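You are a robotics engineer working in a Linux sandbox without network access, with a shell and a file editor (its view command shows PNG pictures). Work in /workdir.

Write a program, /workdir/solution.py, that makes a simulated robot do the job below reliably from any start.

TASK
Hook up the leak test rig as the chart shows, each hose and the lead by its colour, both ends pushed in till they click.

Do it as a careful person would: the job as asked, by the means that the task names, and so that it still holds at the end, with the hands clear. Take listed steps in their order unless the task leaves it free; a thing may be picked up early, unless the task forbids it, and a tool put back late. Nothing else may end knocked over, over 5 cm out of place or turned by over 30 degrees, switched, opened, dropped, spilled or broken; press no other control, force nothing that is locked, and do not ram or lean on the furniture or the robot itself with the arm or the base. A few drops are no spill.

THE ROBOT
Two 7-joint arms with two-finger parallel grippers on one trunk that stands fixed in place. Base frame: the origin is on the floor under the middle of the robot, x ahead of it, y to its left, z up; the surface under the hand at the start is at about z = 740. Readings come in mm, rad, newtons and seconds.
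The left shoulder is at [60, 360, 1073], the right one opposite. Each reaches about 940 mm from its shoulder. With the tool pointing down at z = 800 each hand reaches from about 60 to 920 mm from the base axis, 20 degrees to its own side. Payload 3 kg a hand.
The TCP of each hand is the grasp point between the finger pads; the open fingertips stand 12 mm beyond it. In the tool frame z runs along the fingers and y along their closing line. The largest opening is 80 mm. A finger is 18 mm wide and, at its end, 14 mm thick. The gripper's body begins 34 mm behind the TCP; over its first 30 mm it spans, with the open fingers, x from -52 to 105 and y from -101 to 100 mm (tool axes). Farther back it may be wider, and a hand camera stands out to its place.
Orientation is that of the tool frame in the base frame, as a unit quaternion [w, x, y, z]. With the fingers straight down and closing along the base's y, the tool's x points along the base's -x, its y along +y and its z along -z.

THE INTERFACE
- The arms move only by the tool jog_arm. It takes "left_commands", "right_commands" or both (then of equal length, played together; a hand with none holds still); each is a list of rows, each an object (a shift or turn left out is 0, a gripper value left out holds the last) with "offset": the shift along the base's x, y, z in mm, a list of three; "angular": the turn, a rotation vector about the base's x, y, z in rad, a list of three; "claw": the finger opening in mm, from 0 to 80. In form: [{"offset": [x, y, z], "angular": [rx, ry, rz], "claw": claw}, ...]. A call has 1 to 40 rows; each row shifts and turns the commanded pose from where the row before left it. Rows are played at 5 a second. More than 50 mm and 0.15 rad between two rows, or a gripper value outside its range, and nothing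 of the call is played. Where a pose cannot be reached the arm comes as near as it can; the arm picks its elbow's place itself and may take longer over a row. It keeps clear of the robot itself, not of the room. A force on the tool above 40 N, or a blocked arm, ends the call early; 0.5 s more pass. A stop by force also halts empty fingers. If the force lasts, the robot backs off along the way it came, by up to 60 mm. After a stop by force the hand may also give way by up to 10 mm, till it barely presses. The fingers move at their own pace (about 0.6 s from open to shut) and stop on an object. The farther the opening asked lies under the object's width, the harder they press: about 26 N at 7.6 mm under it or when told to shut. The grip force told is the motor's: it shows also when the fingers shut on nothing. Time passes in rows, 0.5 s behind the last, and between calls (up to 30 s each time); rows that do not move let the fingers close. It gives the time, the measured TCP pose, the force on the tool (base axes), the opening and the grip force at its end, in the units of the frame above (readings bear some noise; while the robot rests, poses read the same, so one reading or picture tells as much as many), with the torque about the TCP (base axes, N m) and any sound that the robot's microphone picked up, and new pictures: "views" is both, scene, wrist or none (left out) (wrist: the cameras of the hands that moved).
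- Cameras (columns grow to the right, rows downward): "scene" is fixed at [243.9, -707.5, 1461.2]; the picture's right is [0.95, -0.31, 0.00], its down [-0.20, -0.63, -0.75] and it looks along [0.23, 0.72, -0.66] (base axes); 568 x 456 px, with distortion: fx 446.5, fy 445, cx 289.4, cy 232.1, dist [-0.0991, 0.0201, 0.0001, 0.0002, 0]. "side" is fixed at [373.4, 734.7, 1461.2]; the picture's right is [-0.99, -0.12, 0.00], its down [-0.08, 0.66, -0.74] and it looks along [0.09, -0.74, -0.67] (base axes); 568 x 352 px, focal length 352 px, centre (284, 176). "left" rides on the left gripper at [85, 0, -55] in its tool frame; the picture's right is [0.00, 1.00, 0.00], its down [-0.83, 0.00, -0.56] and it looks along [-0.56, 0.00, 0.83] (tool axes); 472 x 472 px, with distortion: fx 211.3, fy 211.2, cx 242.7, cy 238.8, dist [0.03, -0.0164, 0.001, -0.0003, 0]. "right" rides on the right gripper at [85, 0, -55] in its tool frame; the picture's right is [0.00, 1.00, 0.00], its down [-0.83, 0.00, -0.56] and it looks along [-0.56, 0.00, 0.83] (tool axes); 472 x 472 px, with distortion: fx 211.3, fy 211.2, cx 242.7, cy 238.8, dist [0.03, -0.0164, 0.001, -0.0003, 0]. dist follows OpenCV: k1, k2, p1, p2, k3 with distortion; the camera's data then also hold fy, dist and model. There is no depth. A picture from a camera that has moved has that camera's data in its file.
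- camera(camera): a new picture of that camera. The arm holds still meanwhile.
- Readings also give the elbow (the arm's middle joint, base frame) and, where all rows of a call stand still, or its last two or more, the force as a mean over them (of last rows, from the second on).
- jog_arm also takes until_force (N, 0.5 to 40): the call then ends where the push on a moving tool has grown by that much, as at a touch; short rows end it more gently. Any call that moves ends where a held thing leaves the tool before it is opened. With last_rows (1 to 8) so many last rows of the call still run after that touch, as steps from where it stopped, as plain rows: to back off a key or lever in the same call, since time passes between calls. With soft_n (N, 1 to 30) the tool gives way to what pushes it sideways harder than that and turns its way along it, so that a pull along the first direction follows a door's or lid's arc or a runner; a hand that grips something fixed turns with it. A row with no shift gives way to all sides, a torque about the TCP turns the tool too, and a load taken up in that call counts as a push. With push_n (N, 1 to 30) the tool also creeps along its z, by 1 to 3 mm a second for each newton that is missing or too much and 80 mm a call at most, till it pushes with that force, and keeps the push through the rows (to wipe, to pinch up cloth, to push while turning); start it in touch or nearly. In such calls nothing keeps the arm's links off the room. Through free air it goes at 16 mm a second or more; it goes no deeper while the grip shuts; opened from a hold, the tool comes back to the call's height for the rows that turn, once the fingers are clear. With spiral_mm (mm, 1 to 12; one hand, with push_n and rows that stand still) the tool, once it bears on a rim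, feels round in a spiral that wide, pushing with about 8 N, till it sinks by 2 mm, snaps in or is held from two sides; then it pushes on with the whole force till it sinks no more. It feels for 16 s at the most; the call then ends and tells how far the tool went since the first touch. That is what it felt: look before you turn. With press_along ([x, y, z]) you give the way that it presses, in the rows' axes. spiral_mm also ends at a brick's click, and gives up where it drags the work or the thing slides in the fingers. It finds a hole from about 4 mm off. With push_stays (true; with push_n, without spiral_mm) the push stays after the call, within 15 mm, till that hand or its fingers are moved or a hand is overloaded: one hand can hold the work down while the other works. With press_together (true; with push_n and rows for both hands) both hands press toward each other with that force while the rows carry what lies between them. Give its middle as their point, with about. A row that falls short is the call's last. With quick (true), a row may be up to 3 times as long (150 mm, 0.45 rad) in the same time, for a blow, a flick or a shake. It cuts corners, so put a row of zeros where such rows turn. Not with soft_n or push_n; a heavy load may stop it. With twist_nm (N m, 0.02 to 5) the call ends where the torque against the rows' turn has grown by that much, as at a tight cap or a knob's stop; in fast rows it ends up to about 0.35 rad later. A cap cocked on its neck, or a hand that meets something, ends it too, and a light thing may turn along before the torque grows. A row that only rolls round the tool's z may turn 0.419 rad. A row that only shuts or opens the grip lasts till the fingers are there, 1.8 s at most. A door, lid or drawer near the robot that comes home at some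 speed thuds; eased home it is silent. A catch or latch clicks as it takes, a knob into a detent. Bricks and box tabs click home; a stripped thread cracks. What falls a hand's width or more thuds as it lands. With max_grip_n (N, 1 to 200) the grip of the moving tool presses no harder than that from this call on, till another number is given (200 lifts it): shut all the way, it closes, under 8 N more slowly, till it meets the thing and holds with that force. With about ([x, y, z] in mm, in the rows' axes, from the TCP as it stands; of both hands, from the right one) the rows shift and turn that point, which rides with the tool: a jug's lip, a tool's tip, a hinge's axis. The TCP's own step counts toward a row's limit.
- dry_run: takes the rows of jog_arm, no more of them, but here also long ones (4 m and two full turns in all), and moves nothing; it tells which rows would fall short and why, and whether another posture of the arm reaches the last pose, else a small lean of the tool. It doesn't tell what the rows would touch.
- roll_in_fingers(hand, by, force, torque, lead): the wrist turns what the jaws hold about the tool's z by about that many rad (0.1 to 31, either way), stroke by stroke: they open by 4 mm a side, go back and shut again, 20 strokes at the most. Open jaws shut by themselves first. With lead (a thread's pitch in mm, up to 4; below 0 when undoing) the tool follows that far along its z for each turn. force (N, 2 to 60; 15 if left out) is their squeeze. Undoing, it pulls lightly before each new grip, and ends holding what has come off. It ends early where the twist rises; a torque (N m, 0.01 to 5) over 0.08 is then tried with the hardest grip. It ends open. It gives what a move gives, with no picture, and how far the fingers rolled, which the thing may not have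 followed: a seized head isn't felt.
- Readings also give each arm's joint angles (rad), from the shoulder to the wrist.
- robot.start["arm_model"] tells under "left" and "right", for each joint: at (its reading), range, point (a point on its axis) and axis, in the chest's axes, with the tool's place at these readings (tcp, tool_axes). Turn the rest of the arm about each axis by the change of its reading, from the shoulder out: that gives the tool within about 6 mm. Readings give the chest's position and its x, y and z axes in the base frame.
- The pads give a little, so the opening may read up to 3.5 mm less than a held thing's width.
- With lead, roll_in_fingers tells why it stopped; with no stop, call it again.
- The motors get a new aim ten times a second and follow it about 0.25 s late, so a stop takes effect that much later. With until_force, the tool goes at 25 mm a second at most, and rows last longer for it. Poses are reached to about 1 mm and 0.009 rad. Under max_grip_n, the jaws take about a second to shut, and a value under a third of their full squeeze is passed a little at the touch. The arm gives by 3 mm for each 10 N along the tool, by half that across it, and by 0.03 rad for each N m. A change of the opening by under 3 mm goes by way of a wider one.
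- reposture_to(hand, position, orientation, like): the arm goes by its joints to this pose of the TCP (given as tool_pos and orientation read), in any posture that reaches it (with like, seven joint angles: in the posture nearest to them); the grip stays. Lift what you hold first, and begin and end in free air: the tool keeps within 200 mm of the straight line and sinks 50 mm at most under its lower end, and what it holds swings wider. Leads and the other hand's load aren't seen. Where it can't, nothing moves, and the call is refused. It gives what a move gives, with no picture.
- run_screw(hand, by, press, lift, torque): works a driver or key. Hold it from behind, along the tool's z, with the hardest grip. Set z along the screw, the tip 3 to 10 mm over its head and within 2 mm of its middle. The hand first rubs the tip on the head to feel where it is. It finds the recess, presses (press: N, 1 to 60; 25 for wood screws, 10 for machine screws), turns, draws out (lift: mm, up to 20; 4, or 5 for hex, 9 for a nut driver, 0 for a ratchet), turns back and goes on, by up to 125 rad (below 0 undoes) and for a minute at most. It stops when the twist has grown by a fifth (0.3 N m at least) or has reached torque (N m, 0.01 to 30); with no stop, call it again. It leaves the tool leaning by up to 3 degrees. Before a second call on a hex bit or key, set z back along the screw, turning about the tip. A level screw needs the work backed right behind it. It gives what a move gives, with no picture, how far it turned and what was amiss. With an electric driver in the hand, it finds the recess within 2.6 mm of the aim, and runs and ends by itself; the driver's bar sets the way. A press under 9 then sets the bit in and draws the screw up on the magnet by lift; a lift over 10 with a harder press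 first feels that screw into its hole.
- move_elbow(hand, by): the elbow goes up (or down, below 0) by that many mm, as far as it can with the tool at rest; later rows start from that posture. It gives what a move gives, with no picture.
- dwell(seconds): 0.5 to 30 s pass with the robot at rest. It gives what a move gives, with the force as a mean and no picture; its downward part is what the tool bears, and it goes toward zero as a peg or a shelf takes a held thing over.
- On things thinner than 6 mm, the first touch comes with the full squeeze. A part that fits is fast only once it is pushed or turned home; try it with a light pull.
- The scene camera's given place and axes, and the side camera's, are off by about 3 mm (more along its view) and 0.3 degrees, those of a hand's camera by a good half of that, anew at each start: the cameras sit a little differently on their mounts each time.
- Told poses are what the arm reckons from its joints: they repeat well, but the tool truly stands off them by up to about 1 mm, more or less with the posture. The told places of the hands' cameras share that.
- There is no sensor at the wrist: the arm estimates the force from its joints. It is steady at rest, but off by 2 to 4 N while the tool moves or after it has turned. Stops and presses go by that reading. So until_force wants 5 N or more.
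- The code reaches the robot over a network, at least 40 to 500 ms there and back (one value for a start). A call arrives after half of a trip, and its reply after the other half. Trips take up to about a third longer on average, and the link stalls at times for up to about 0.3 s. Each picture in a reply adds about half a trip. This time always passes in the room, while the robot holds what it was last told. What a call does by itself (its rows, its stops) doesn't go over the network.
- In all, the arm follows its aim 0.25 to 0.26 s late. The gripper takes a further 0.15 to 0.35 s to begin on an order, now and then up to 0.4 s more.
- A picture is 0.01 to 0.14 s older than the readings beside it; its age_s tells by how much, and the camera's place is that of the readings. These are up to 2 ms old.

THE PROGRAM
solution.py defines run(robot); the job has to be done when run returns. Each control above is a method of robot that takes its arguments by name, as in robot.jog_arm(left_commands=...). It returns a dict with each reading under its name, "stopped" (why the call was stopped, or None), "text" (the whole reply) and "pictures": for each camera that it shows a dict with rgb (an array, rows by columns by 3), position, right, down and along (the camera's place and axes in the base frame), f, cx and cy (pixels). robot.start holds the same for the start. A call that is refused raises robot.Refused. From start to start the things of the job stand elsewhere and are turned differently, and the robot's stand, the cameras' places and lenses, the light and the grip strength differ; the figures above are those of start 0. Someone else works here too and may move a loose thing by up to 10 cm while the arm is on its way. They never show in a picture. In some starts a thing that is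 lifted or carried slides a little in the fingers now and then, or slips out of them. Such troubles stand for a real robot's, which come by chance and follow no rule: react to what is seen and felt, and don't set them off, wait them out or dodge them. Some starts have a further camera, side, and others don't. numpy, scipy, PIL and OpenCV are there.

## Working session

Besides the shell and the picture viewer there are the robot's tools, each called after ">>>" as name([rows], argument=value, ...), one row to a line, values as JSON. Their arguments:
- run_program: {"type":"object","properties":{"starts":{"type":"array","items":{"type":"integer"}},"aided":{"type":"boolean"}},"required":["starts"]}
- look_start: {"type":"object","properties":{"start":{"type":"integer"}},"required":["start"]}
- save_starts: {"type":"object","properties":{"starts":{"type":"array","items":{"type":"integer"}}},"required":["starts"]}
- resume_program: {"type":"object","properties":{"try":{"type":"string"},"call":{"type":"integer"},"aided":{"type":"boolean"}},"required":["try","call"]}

Start 0 reads:
t: 0.0
left_tool_pos: [517.9, 222.0, 1096.6]
left_orientation: [0.0, 0.0, 1.0, 0.0]
left_force: [0.0, 0.0, 0.0]
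left_wrist_torque: [0.0, 0.0, 0.0]
left_finger_gap: 80.0
left_finger_force: 0.0
left_joint angles: [0.155, -0.229, 0.129, 2.255, 0.033, 1.114, 0.267]
left_elbow: [66.1, 347.8, 1399.1]
right_tool_pos: [574.3, -245.9, 1158.3]
right_orientation: [0.0, 0.0, 1.0, 0.0]
right_force: [0.0, 0.0, 0.0]
right_wrist_torque: [0.0, 0.0, 0.0]
right_finger_gap: 80.0
right_finger_force: 0.0
right_joint angles: [0.127, -0.11, 0.086, 1.972, 0.01, 1.279, 0.211]
right_elbow: [106.0, -346.9, 1396.0]
chest position: [-0.1, -0.1, 1072.9]
chest axes: [[1.0, 0.0, 0.0], [0.0, 1.0, 0.0], [0.0, 0.0, 1.0]]
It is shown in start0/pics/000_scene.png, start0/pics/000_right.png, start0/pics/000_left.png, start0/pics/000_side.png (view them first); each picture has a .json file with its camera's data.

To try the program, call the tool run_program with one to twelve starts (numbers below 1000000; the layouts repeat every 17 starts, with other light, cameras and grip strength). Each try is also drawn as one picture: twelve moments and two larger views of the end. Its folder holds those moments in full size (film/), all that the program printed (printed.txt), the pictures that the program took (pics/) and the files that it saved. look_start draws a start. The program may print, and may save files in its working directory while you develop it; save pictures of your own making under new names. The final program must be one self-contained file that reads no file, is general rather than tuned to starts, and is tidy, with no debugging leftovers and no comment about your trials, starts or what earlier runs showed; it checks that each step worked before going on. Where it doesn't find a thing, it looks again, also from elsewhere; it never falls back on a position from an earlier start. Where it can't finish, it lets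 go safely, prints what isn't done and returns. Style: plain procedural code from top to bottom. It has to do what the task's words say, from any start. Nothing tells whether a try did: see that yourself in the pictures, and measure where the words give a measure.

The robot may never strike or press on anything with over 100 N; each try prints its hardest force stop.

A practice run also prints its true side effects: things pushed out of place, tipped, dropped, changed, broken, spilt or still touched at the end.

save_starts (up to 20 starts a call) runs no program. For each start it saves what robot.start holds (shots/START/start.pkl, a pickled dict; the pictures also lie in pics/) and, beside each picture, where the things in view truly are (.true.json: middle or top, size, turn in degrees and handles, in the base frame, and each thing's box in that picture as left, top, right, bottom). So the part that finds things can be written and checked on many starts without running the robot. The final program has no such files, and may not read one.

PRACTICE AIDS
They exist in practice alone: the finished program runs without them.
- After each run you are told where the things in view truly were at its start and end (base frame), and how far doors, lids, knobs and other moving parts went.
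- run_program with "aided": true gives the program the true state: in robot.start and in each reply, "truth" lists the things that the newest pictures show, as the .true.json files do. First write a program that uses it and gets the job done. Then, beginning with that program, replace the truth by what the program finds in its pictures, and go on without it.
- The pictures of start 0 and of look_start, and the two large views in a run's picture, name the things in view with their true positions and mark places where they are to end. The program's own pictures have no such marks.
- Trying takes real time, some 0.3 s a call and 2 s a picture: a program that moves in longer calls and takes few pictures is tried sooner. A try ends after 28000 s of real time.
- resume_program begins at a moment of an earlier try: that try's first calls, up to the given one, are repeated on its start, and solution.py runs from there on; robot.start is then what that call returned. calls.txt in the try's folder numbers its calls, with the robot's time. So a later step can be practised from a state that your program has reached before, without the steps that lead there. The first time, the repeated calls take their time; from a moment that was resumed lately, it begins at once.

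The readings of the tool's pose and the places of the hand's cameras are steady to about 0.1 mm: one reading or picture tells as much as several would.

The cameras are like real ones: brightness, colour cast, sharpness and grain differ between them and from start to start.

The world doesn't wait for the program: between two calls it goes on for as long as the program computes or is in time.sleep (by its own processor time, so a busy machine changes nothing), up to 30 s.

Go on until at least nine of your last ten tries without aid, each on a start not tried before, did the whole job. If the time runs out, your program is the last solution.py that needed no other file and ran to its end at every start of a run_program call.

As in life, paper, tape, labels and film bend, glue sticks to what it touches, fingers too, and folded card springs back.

```bash
cd /workdir; ls -laR . | head -50; cat start0/pics/*.json | head -150; nproc; python3 -V
```

```text
.:
total 16
drwxr-xr-x  4 agent agent 4096 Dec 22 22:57 .
drwxr-xr-x 22 root  root  4096 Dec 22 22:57 ..
drwxr-xr-x  2 agent agent 4096 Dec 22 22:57 pics
drwxr-xr-x  3 agent agent 4096 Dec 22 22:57 start0

./pics:
total 8
drwxr-xr-x 2 agent agent 4096 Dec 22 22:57 .
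drwxr-xr-x 4 agent agent 4096 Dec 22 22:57 ..

./start0:
total 12
drwxr-xr-x 3 agent agent 4096 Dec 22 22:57 .
drwxr-xr-x 4 agent agent 4096 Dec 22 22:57 ..
drwxr-xr-x 2 agent agent 4096 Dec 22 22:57 pics

./start0/pics:
total 1340
drwxr-xr-x 2 agent agent   4096 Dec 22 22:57 .
drwxr-xr-x 3 agent agent   4096 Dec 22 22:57 ..
-rw-r--r-- 1 agent agent    265 Jan  1  1970 000_left.json
-rw-r--r-- 1 agent agent 278951 Jan  1  1970 000_left.png
-rw-r--r-- 1 agent agent    270 Jan  1  1970 000_right.json
-rw-r--r-- 1 agent agent 317778 Jan  1  1970 000_right.png
-rw-r--r-- 1 agent agent    273 Jan  1  1970 000_scene.json
-rw-r--r-- 1 agent agent 376340 Jan  1  1970 000_scene.png
-rw-r--r-- 1 agent agent    196 Jan  1  1970 000_side.json
-rw-r--r-- 1 agent agent 365627 Jan  1  1970 000_side.png
{"position": [433.7, 222.2, 1151.4], "right": [-0.0009, 1.0, 0.0], "down": [0.8268, 0.0008, 0.5625], "along": [0.5625, 0.0005, -0.8268], "f": 211.3, "cx": 242.7, "cy": 238.8, "fy": 211.2, "dist": [0.03, -0.0164, 0.001, -0.0003, 0], "model": "radial", "age_s": 0.12}{"position": [489.4, -245.8, 1211.9], "right": [-0.0004, 1.0, 0.0005], "down": [0.8265, 0.0001, 0.5629], "along": [0.5629, 0.0006, -0.8265], "f": 211.3, "cx": 242.7, "cy": 238.8, "fy": 211.2, "dist": [0.03, -0.0164, 0.001, -0.0003, 0], "model": "radial", "age_s": 0.114}{"position": [243.9, -707.5, 1461.2], "right": [0.9516, -0.3072, 0.0], "down": [-0.2022, -0.6262, -0.753], "along": [0.2313, 0.7166, -0.658], "f": 446.5, "cx": 289.4, "cy": 232.1, "fy": 445.0, "dist": [-0.0991, 0.0201, 0.0001, 0.0002, 0], "model": "radial", "age_s": 0.129}{"position": [373.4, 734.7, 1461.2], "right": [-0.9932, -0.1163, 0.0], "down": [-0.0777, 0.6634, -0.7442], "along": [0.0865, -0.7392, -0.668], "f": 351.5, "cx": 284.0, "cy": 176.0, "age_s": 0.118}2
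Python 3.13.15
```

View /workdir/start0/pics/000_scene.png

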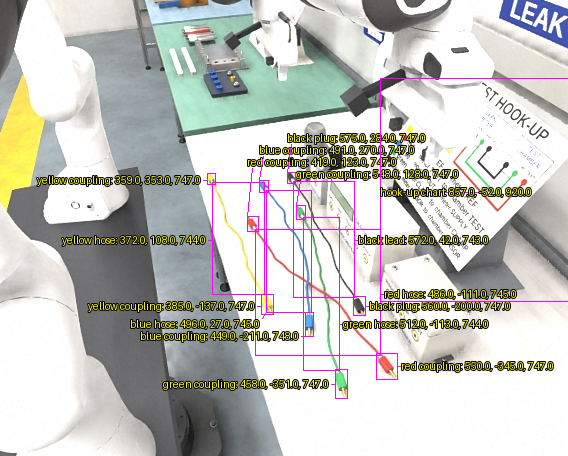

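View /workdir/start0/pics/000_right.png

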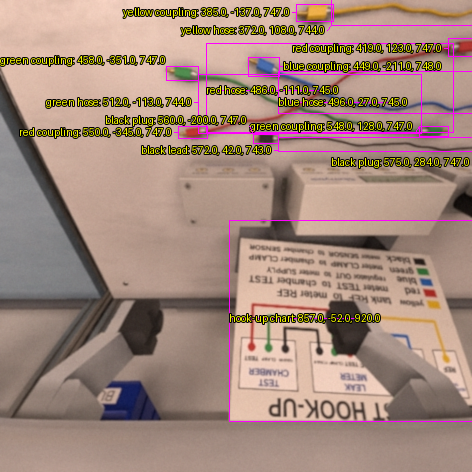

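View /workdir/start0/pics/000_left.png

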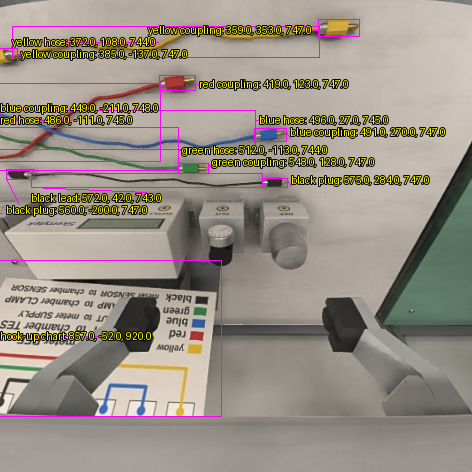

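View /workdir/start0/pics/000_side.png

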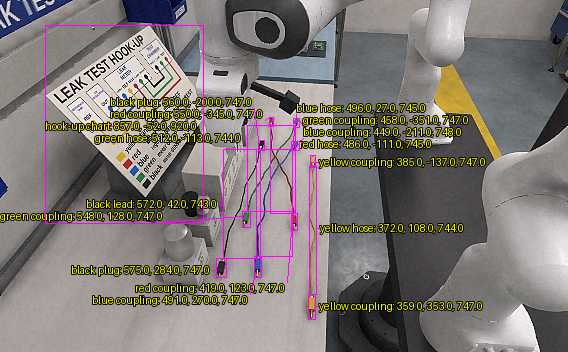

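>>> save_starts(starts=[0,1,2,3,4,5,6,7,8,9,10,11,12,13,14,15,16])

```text
shots/0: start.pkl, pics/000_scene.true.json, pics/000_right.true.json, pics/000_left.true.json, pics/000_side.true.json
shots/1: start.pkl, pics/000_scene.true.json, pics/000_right.true.json, pics/000_left.true.json, pics/000_side.true.json
shots/2: start.pkl, pics/000_scene.true.json, pics/000_right.true.json, pics/000_left.true.json, pics/000_side.true.json
shots/3: start.pkl, pics/000_scene.true.json, pics/000_right.true.json, pics/000_left.true.json, pics/000_side.true.json
shots/4: start.pkl, pics/000_scene.true.json, pics/000_right.true.json, pics/000_left.true.json, pics/000_side.true.json
shots/5: start.pkl, pics/000_scene.true.json, pics/000_right.true.json, pics/000_left.true.json, pics/000_side.true.json
shots/6: start.pkl, pics/000_scene.true.json, pics/000_right.true.json, pics/000_left.true.json, pics/000_side.true.json
shots/7: start.pkl, pics/000_scene.true.json, pics/000_right.true.json, pics/000_left.true.json, pics/000_side.true.json
shots/8: start.pkl, pics/000_scene.true.json, pics/000_right.true.json, pics/000_left.true.json, pics/000_side.true.json
shots/9: start.pkl, pics/000_scene.true.json, pics/000_right.true.json, pics/000_left.true.json, pics/000_side.true.json
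shots/10: start.pkl, pics/000_scene.true.json, pics/000_right.true.json, pics/000_left.true.json, pics/000_side.true.json
shots/11: start.pkl, pics/000_scene.true.json, pics/000_right.true.json, pics/000_left.true.json, pics/000_side.true.json
shots/12: start.pkl, pics/000_scene.true.json, pics/000_right.true.json, pics/000_left.true.json, pics/000_side.true.json
shots/13: start.pkl, pics/000_scene.true.json, pics/000_right.true.json, pics/000_left.true.json, pics/000_side.true.json
shots/14: start.pkl, pics/000_scene.true.json, pics/000_right.true.json, pics/000_left.true.json, pics/000_side.true.json
shots/15: start.pkl, pics/000_scene.true.json, pics/000_right.true.json, pics/000_left.true.json, pics/000_side.true.json
shots/16: start.pkl, pics/000_scene.true.json, pics/000_right.true.json, pics/000_left.true.json, pics/000_side.true.json
```

```bash
cd /workdir; ls shots/0 shots/0/pics; cat shots/0/pics/000_scene.true.json; python3 -c "
import pickle
d=pickle.load(open('shots/0/start.pkl','rb'))
for k,v in d.items():
    if k=='pictures':
        for c,p in v.items(): print(c,{a:(b if a!='rgb' else b.shape) for a,b in p.items()})
    else: print(k,repr(v))
"; pip list 2>/dev/null; free -g; which gcc g++ tesseract
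```

```text
shots/0:
pics
start.pkl

shots/0/pics:
000_left.json
000_left.png
000_left.true.json
000_right.json
000_right.png
000_right.true.json
000_scene.json
000_scene.png
000_scene.true.json
000_side.json
000_side.png
000_side.true.json
{"time_s": 0.0, "things": [{"name": "yellow hose", "centre": [372.0, 108.0, 744.0], "corners": [[360.0, 328.0, 747.0], [383.0, -112.0, 747.0], [383.0, -112.0, 747.0], [360.0, 328.0, 747.0]], "top_z": 748.0, "box": [212, 182, 264, 294]}, {"name": "yellow coupling", "centre": [359.0, 353.0, 747.0], "size": [15.0, 15.0, 54.0], "yaw": -64.0, "tilt": 90, "foot_top_z": [740.0, 755.0], "box": [207, 173, 215, 184]}, {"name": "yellow coupling", "centre": [385.0, -137.0, 747.0], "size": [15.0, 15.0, 54.0], "yaw": -131.0, "tilt": 90, "foot_top_z": [740.0, 755.0], "box": [261, 294, 273, 314]}, {"name": "red hose", "centre": [486.0, -111.0, 745.0], "corners": [[422.0, 98.0, 747.0], [547.0, -321.0, 747.0], [547.0, -321.0, 747.0], [422.0, 98.0, 747.0]], "top_z": 748.0, "box": [255, 229, 380, 355]}, {"name": "red coupling", "centre": [419.0, 123.0, 747.0], "size": [15.0, 15.0, 54.0], "yaw": -144.0, "tilt": 90, "foot_top_z": [740.0, 755.0], "box": [247, 216, 258, 231]}, {"name": "red coupling", "centre": [550.0, -345.0, 747.0], "size": [15.0, 15.0, 54.0], "yaw": -19.0, "tilt": 90, "foot_top_z": [740.0, 755.0], "box": [376, 353, 397, 379]}, {"name": "blue hose", "centre": [496.0, 27.0, 745.0], "corners": [[457.0, -187.0, 749.0], [457.0, -187.0, 749.0], [494.0, 245.0, 747.0], [494.0, 245.0, 747.0]], "top_z": 750.0, "box": [266, 190, 311, 312]}, {"name": "blue coupling", "centre": [491.0, 270.0, 747.0], "size": [15.0, 15.0, 54.0], "yaw": -59.0, "tilt": 90, "foot_top_z": [740.0, 755.0], "box": [259, 180, 268, 192]}, {"name": "blue coupling", "centre": [449.0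, -211.0, 748.0], "size": [15.0, 15.0, 54.0], "yaw": 71.0, "tilt": 88, "foot_top_z": [739.0, 756.0], "box": [305, 312, 313, 336]}, {"name": "green hose", "centre": [512.0, -113.0, 744.0], "corners": [[461.0, -326.0, 747.0], [461.0, -326.0, 747.0], [548.0, 103.0, 747.0], [548.0, 103.0, 747.0]], "top_z": 748.0, "box": [303, 217, 339, 370]}, {"name": "green coupling", "centre": [548.0, 128.0, 747.0], "size": [15.0, 15.0, 54.0], "yaw": -70.0, "tilt": 90, "foot_top_z": [740.0, 755.0], "box": [296, 205, 305, 219]}, {"name": "green coupling", "centre": [458.0, -351.0, 747.0], "size": [15.0, 15.0, 54.0], "yaw": -66.0, "tilt": 90, "foot_top_z": [740.0, 755.0], "box": [335, 369, 347, 398]}, {"name": "black lead", "centre": [572.0, 42.0, 743.0], "corners": [[561.0, -178.0, 747.0], [561.0, -178.0, 747.0], [575.0, 262.0, 747.0], [575.0, 262.0, 747.0]], "top_z": 748.0, "box": [293, 181, 354, 297]}, {"name": "black plug", "centre": [575.0, 284.0, 747.0], "size": [15.0, 15.0, 49.0], "yaw": -83.0, "tilt": 90, "foot_top_z": [740.0, 755.0], "box": [287, 172, 295, 183]}, {"name": "black plug", "centre": [560.0, -200.0, 747.0], "size": [15.0, 15.0, 49.0], "yaw": -80.0, "tilt": 90, "foot_top_z": [740.0, 755.0], "box": [353, 296, 365, 315]}, {"name": "hook-up chart", "centre": [857.0, -52.0, 920.0], "size": [420.0, 193.0, 360.0], "yaw": -96.0, "tilt": 0, "foot_top_z": [740.0, 1100.0], "box": [380, 78, 577, 301]}]}stopped None
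text 't: 0.0\nleft_tool_pos: [517.9, 222.0, 1096.6]\nleft_orientation: [0.0, 0.0, 1.0, 0.0]\nleft_force: [0.0, 0.0, 0.0]\nleft_wrist_torque: [0.0, 0.0, 0.0]\nleft_finger_gap: 80.0\nleft_finger_force: 0.0\nleft_joint angles: [0.155, -0.229, 0.129, 2.255, 0.033, 1.114, 0.267]\nleft_elbow: [66.1, 347.8, 1399.1]\nright_tool_pos: [574.3, -245.9, 1158.3]\nright_orientation: [0.0, 0.0, 1.0, 0.0]\nright_force: [0.0, 0.0, 0.0]\nright_wrist_torque: [0.0, 0.0, 0.0]\nright_finger_gap: 80.0\nright_finger_force: 0.0\nright_joint angles: [0.127, -0.11, 0.086, 1.972, 0.01, 1.279, 0.211]\nright_elbow: [106.0, -346.9, 1396.0]\nchest position: [-0.1, -0.1, 1072.9]\nchest axes: [[1.0, 0.0, 0.0], [0.0, 1.0, 0.0], [0.0, 0.0, 1.0]]'
t 0.0
left_tool_pos [517.9, 222.0, 1096.6]
left_orientation [0.0, 0.0, 1.0, 0.0]
left_force [0.0, 0.0, 0.0]
left_wrist_torque [0.0, 0.0, 0.0]
left_finger_gap 80.0
left_finger_force 0.0
left_joint angles [0.155, -0.229, 0.129, 2.255, 0.033, 1.114, 0.267]
left_elbow [66.1, 347.8, 1399.1]
right_tool_pos [574.3, -245.9, 1158.3]
right_orientation [0.0, 0.0, 1.0, 0.0]
right_force [0.0, 0.0, 0.0]
right_wrist_torque [0.0, 0.0, 0.0]
right_finger_gap 80.0
right_finger_force 0.0
right_joint angles [0.127, -0.11, 0.086, 1.972, 0.01, 1.279, 0.211]
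right_elbow [106.0, -346.9, 1396.0]
chest position [-0.1, -0.1, 1072.9]
chest axes [[1.0, 0.0, 0.0], [0.0, 1.0, 0.0], [0.0, 0.0, 1.0]]
scene {'position': array([ 243.9, -707.5, 1461.2]), 'right': array([ 0.9516, -0.3072,  0.    ]), 'down': array([-0.2022, -0.6262, -0.753 ]), 'along': array([ 0.2313,  0.7166, -0.658 ]), 'f': 446.5, 'cx': 289.4, 'cy': 232.1, 'fy': 445.0, 'dist': array([-0.0991,  0.0201,  0.0001,  0.0002,  0.    ]), 'model': 'radial', 'age_s': 0.129, 'rgb': (456, 568, 3)}
right {'position': array([ 489.4, -245.8, 1211.9]), 'right': array([-4.e-04,  1.e+00,  5.e-04]), 'down': array([8.265e-01, 1.000e-04, 5.629e-01]), 'along': array([ 5.629e-01,  6.000e-04, -8.265e-01]), 'f': 211.3, 'cx': 242.7, 'cy': 238.8, 'fy': 211.2, 'dist': array([ 0.03  , -0.0164,  0.001 , -0.0003,  0.    ]), 'model': 'radial', 'age_s': 0.114, 'rgb': (472, 472, 3)}
left {'position': array([ 433.7,  222.2, 1151.4]), 'right': array([-9.e-04,  1.e+00,  0.e+00]), 'down': array([8.268e-01, 8.000e-04, 5.625e-01]), 'along': array([ 5.625e-01,  5.000e-04, -8.268e-01]), 'f': 211.3, 'cx': 242.7, 'cy': 238.8, 'fy': 211.2, 'dist': array([ 0.03  , -0.0164,  0.001 , -0.0003,  0.    ]), 'model': 'radial', 'age_s': 0.12, 'rgb': (472, 472, 3)}
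side {'position': array([ 373.4,  734.7, 1461.2]), 'right': array([-0.9932, -0.1163,  0.    ]), 'down': array([-0.0777,  0.6634, -0.7442]), 'along': array([ 0.0865, -0.7392, -0.668 ]), 'f': 351.5, 'cx': 284.0, 'cy': 176.0, 'age_s': 0.118, 'rgb': (352, 568, 3)}
arm_model {'left': {'at': [0.15586, -0.22846, 0.12881, 2.25531, 0.03246, 1.113, 0.26686], 'range': [[-2.86234, 2.86234], [-1.72788, 1.72788], [-2.86234, 2.86234], [0.10472, 3.03687], [-2.86234, 2.86234], [-0.57596, 3.12414], [-3.64774, 2.07694]], 'point': [[60.0, 360.0, 0.0], [60.0, 360.0, 0.0], [-10.7, 371.1, 307.8], [66.4, 348.3, 326.3], [433.1, 245.2, 230.6], [433.1, 245.2, 230.6], [518.0, 222.0, 123.6]], 'axis': [[0.0, 0.0, -1.0], [0.1552, 0.9879, 0.0], [0.2237, -0.0351, -0.974], [0.2775, 0.9603, 0.0291], [-0.8653, 0.2366, 0.4419], [0.2638, 0.9646, -0.0001], [-0.0001, 0.0001, 1.0]], 'slides': [False, False, False, False, False, False, False], 'tcp': [518.0, 222.0, 23.6], 'tool_axes': [[-1.0, 0.0, -0.0001], [0.0, 1.0, -0.0001], [0.0001, -0.0001, -1.0]]}, 'right': {'at': [0.12776, -0.11048, 0.08604, 1.97152, 0.00995, 1.27968, 0.21049], 'range': [[-2.86234, 2.86234], [-1.72788, 1.72788], [-2.86234, 2.86234], [0.10472, 3.03687], [-2.86234, 2.86234], [-0.57596, 3.12414], [-3.64774, 2.07694]], 'point': [[60.0, -360.0, 0.0], [60.0, -360.0, 0.0], [25.4, -364.4, 314.1], [105.6, -347.0, 323.1], [488.3, -264.4, 292.1], [488.3, -264.4, 292.1], [574.4, -246.0, 185.2]], 'axis': [[0.0, 0.0, 1.0], [-0.1274, 0.9919, 0.0], [-0.1094, -0.014, 0.9939], [-0.2116, 0.9773, -0.0095], [0.9369, 0.2001, -0.2866], [-0.2089, 0.9779, 0.0001], [0.0005, 0.0001, -1.0]], 'slides': [False, False, False, False, False, False, False], 'tcp': [574.5, -246.0, 85.2], 'tool_axes': [[-1.0, 0.0002, -0.0005], [0.0002, 1.0, 0.0001], [0.0005, 0.0001, -1.0]]}}
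               total        used        free      shared  buff/cache   available
Mem:               3           0           3           0           0           3
Swap:              0           0           0which: no gcc in (/usr/local/sbin:/usr/local/bin:/usr/sbin:/usr/bin:/sbin:/bin)
which: no g++ in (/usr/local/sbin:/usr/local/bin:/usr/sbin:/usr/bin:/sbin:/bin)
which: no tesseract in (/usr/local/sbin:/usr/local/bin:/usr/sbin:/usr/bin:/sbin:/bin)
```

```bash
cd /workdir; mkdir -p v; python3 -c "
import pickle, numpy as np, cv2
from PIL import Image
for s in range(17):
    d=pickle.load(open(f'shots/{s}/start.pkl','rb'))
    print(s, list(d['pictures']), d['left_tool_pos'], d['right_tool_pos'], d['chest position'], d['pictures']['scene']['position'], d['pictures']['left']['rgb'].shape,d['pictures']['left']['f'])
d=pickle.load(open('shots/0/start.pkl','rb'))
for c,p in d['pictures'].items():
    im=p['rgb']
    if c in('left','right'): im=im[::-1,::-1]
    Image.fromarray(im).resize((im.shape[1]*2,im.shape[0]*2),Image.LANCZOS).save(f'v/s0_{c}.png')
"; python3 -c "import cv2,scipy,numpy;print(cv2.__version__,scipy.__version__,numpy.__version__)"; python3 -c "import torch"; python3 -c "import sklearn"; python3 -c "import skimage"; python3 -c "import matplotlib"
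```

```text
0 ['scene', 'right', 'left', 'side'] [517.9, 222.0, 1096.6] [574.3, -245.9, 1158.3] [-0.1, -0.1, 1072.9] [ 243.9 -707.5 1461.2] (472, 472, 3) 211.3
1 ['scene', 'right', 'left', 'side'] [623.4, 134.8, 1110.5] [532.5, -348.3, 1057.4] [0.1, -0.1, 1073.1] [ 316.   837.2 1180.8] (472, 472, 3) 211.3
2 ['scene', 'right', 'left', 'side'] [562.8, 135.0, 1063.3] [435.3, -322.2, 1150.8] [0.1, 0.1, 1073.0] [ -89.6 -828.6 1212.1] (472, 472, 3) 211.3
3 ['scene', 'right', 'left', 'side'] [590.7, 178.2, 1118.0] [592.5, -370.1, 1083.3] [0.0, -0.0, 1073.2] [ 197.4 -887.1 1176.6] (472, 472, 3) 211.3
4 ['scene', 'right', 'left', 'side'] [543.7, 378.2, 1103.3] [675.5, -132.2, 1073.1] [-0.1, 0.0, 1073.0] [ 131.8  811.6 1480.1] (472, 472, 3) 211.3
5 ['scene', 'right', 'left', 'side'] [512.4, 112.4, 1125.0] [440.3, -287.1, 1163.4] [-0.1, -0.0, 1072.9] [ -79.4 -637.  1539.1] (472, 472, 3) 211.3
6 ['scene', 'right', 'left', 'side'] [532.8, 363.2, 1119.2] [482.2, -187.8, 1160.7] [-0.0, -0.0, 1072.7] [ 182.3 -531.8 1585.9] (472, 472, 3) 211.3
7 ['scene', 'right', 'left', 'side'] [479.5, 317.5, 1143.1] [654.9, -152.2, 1136.1] [0.1, 0.1, 1073.1] [-163.5 1702.2 2108.3] (472, 472, 3) 211.3
8 ['scene', 'right', 'left', 'side'] [606.5, 281.8, 1146.1] [585.1, -186.2, 1058.1] [0.1, 0.1, 1072.9] [ 758.9  812.5 1993.5] (472, 472, 3) 211.3
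9 ['scene', 'right', 'left', 'side'] [648.1, 199.8, 1103.9] [623.8, -253.5, 1157.6] [-0.2, -0.2, 1072.9] [  70.6 -870.2 1182.1] (472, 472, 3) 211.3
10 ['scene', 'right', 'left', 'side'] [334.5, 27.8, 1157.3] [415.2, -341.9, 1154.1] [-0.1, 0.0, 1073.1] [ 181.1 -782.3 1494.3] (472, 472, 3) 211.3
11 ['scene', 'right', 'left', 'side'] [661.2, 117.9, 1118.2] [463.4, -373.5, 1130.4] [-0.0, 0.0, 1073.0] [  74.1 -755.4 1522.6] (472, 472, 3) 211.3
12 ['scene', 'right', 'left', 'side'] [601.3, 150.6, 1091.5] [557.0, -335.0, 1064.6] [0.0, 0.0, 1072.8] [ 197.  -789.5 1597.5] (472, 472, 3) 211.3
13 ['scene', 'right', 'left', 'side'] [568.2, 328.0, 1134.9] [512.6, -113.4, 1095.0] [0.0, 0.1, 1072.9] [ 158.4  791.9 1502.8] (472, 472, 3) 211.3
14 ['scene', 'right', 'left', 'side'] [597.1, 171.3, 1069.6] [502.4, -332.5, 1160.2] [0.1, 0.1, 1073.3] [ 160.  -900.  1207.6] (472, 472, 3) 211.3
15 ['scene', 'right', 'left', 'side'] [640.7, 174.0, 1078.6] [577.4, -385.9, 1079.2] [-0.1, 0.2, 1073.1] [ 205.1 -720.6 1564.5] (472, 472, 3) 211.3
16 ['scene', 'right', 'left', 'side'] [598.5, 357.8, 1099.6] [668.9, -132.7, 1065.4] [-0.1, -0.0, 1073.0] [ 250.7 -633.6 1478. ] (472, 472, 3) 211.3
4.12.0 1.16.1 2.3.5Traceback (most recent call last):
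  File "<string>", line 1, in <module>
    import torch
ModuleNotFoundError: No module named 'torch'
Traceback (most recent call last):
  File "<string>", line 1, in <module>
    import sklearn
ModuleNotFoundError: No module named 'sklearn'
Traceback (most recent call last):
  File "<string>", line 1, in <module>
    import skimage
ModuleNotFoundError: No module named 'skimage'
Traceback (most recent call last):
  File "<string>", line 1, in <module>
    import matplotlib
ModuleNotFoundError: No module named 'matplotlib'
```

View /workdir/v/s0_scene.png

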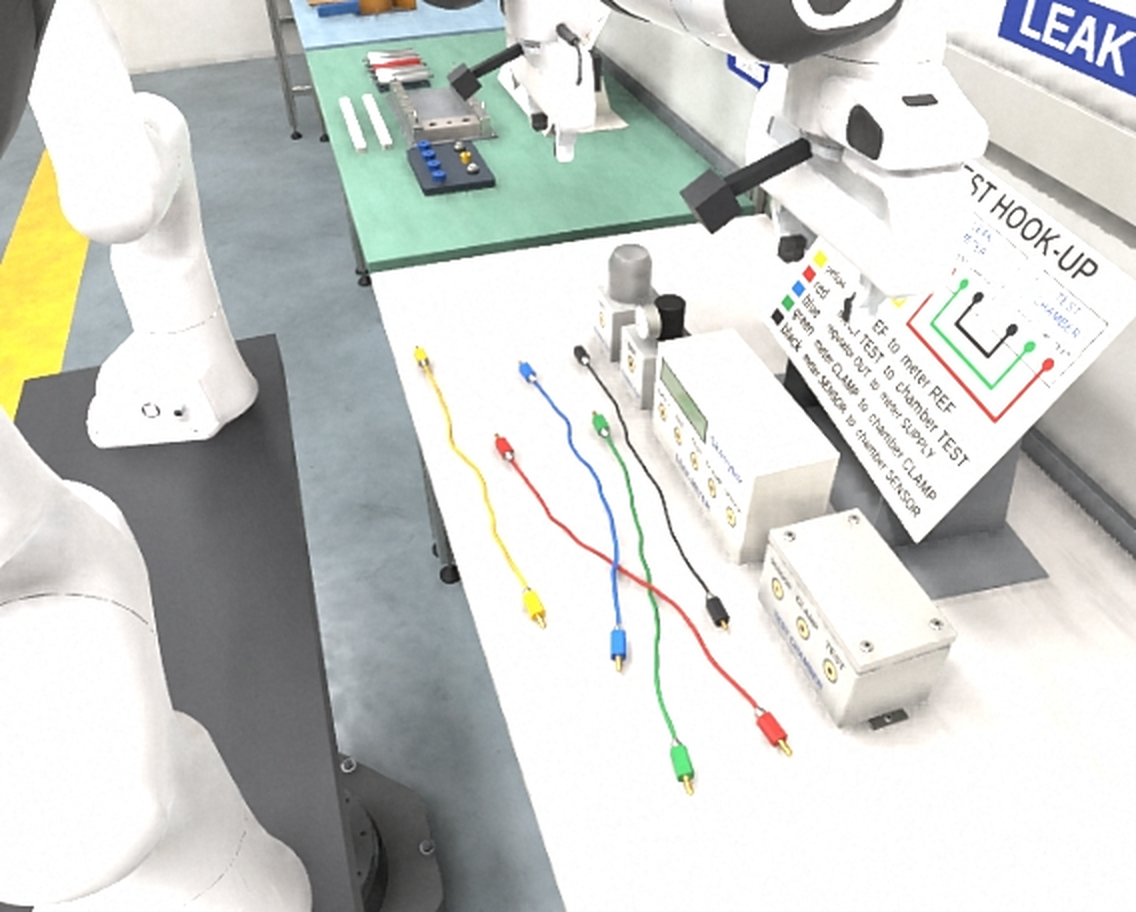

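View /workdir/v/s0_left.png

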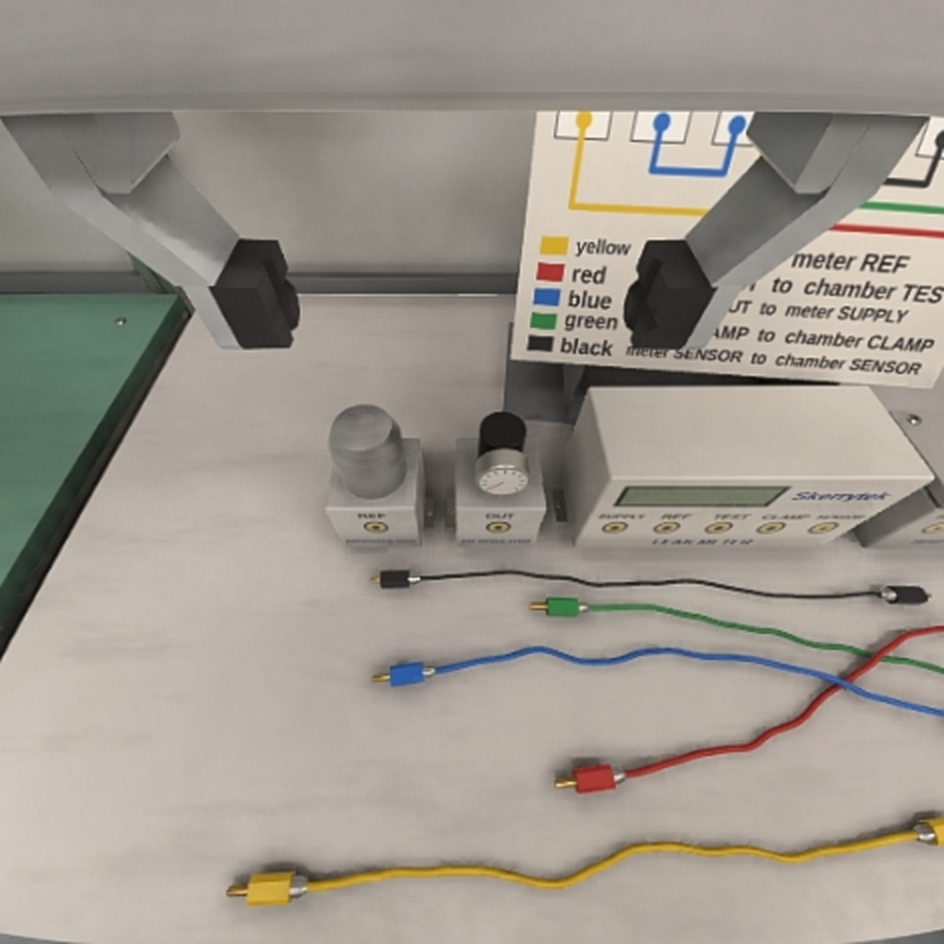

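View /workdir/v/s0_right.png

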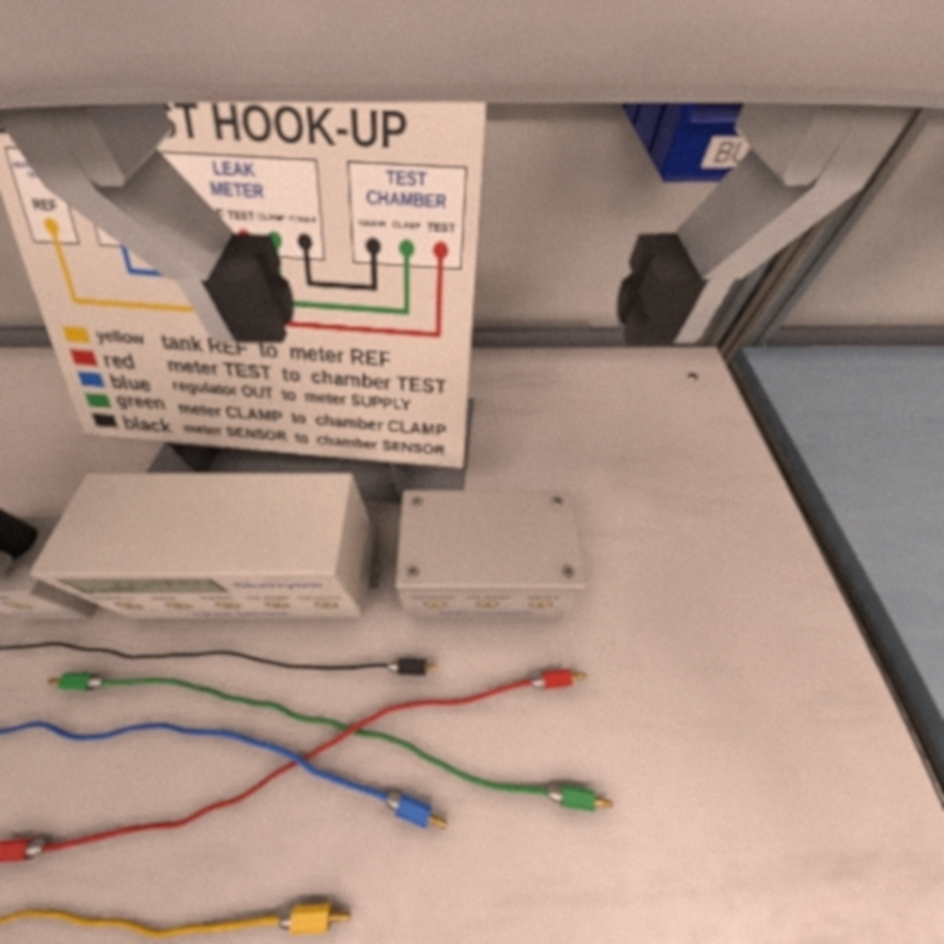

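```bash
cd /workdir; cat > mont.py <<'E'
import pickle, numpy as np, cv2,sys
from PIL import Image
def load(s): return pickle.load(open(f'shots/{s}/start.pkl','rb'))
for g,ss in enumerate([range(1,5),range(5,9),range(9,13),range(13,17)]):
    rows=[]
    for s in ss:
        d=load(s)['pictures']
        ims=[d['left']['rgb'][::-1,::-1][50:],d['right']['rgb'][::-1,::-1][50:],d['scene']['rgb']]
        H=422
        ims=[cv2.resize(np.ascontiguousarray(i),(int(i.shape[1]*H/i.shape[0]),H),interpolation=cv2.INTER_AREA) for i in ims]
        r=np.hstack(ims).copy(); cv2.putText(r,str(s),(5,25),0,1,(255,0,0),2)
        rows.append(r)
    W=max(r.shape[1] for r in rows)
    rows=[np.pad(r,((0,0),(0,W-r.shape[1]),(0,0))) for r in rows]
    Image.fromarray(np.vstack(rows)).save(f'v/m{g}.png')
E
python3 mont.py
```

```text
(no output)
```

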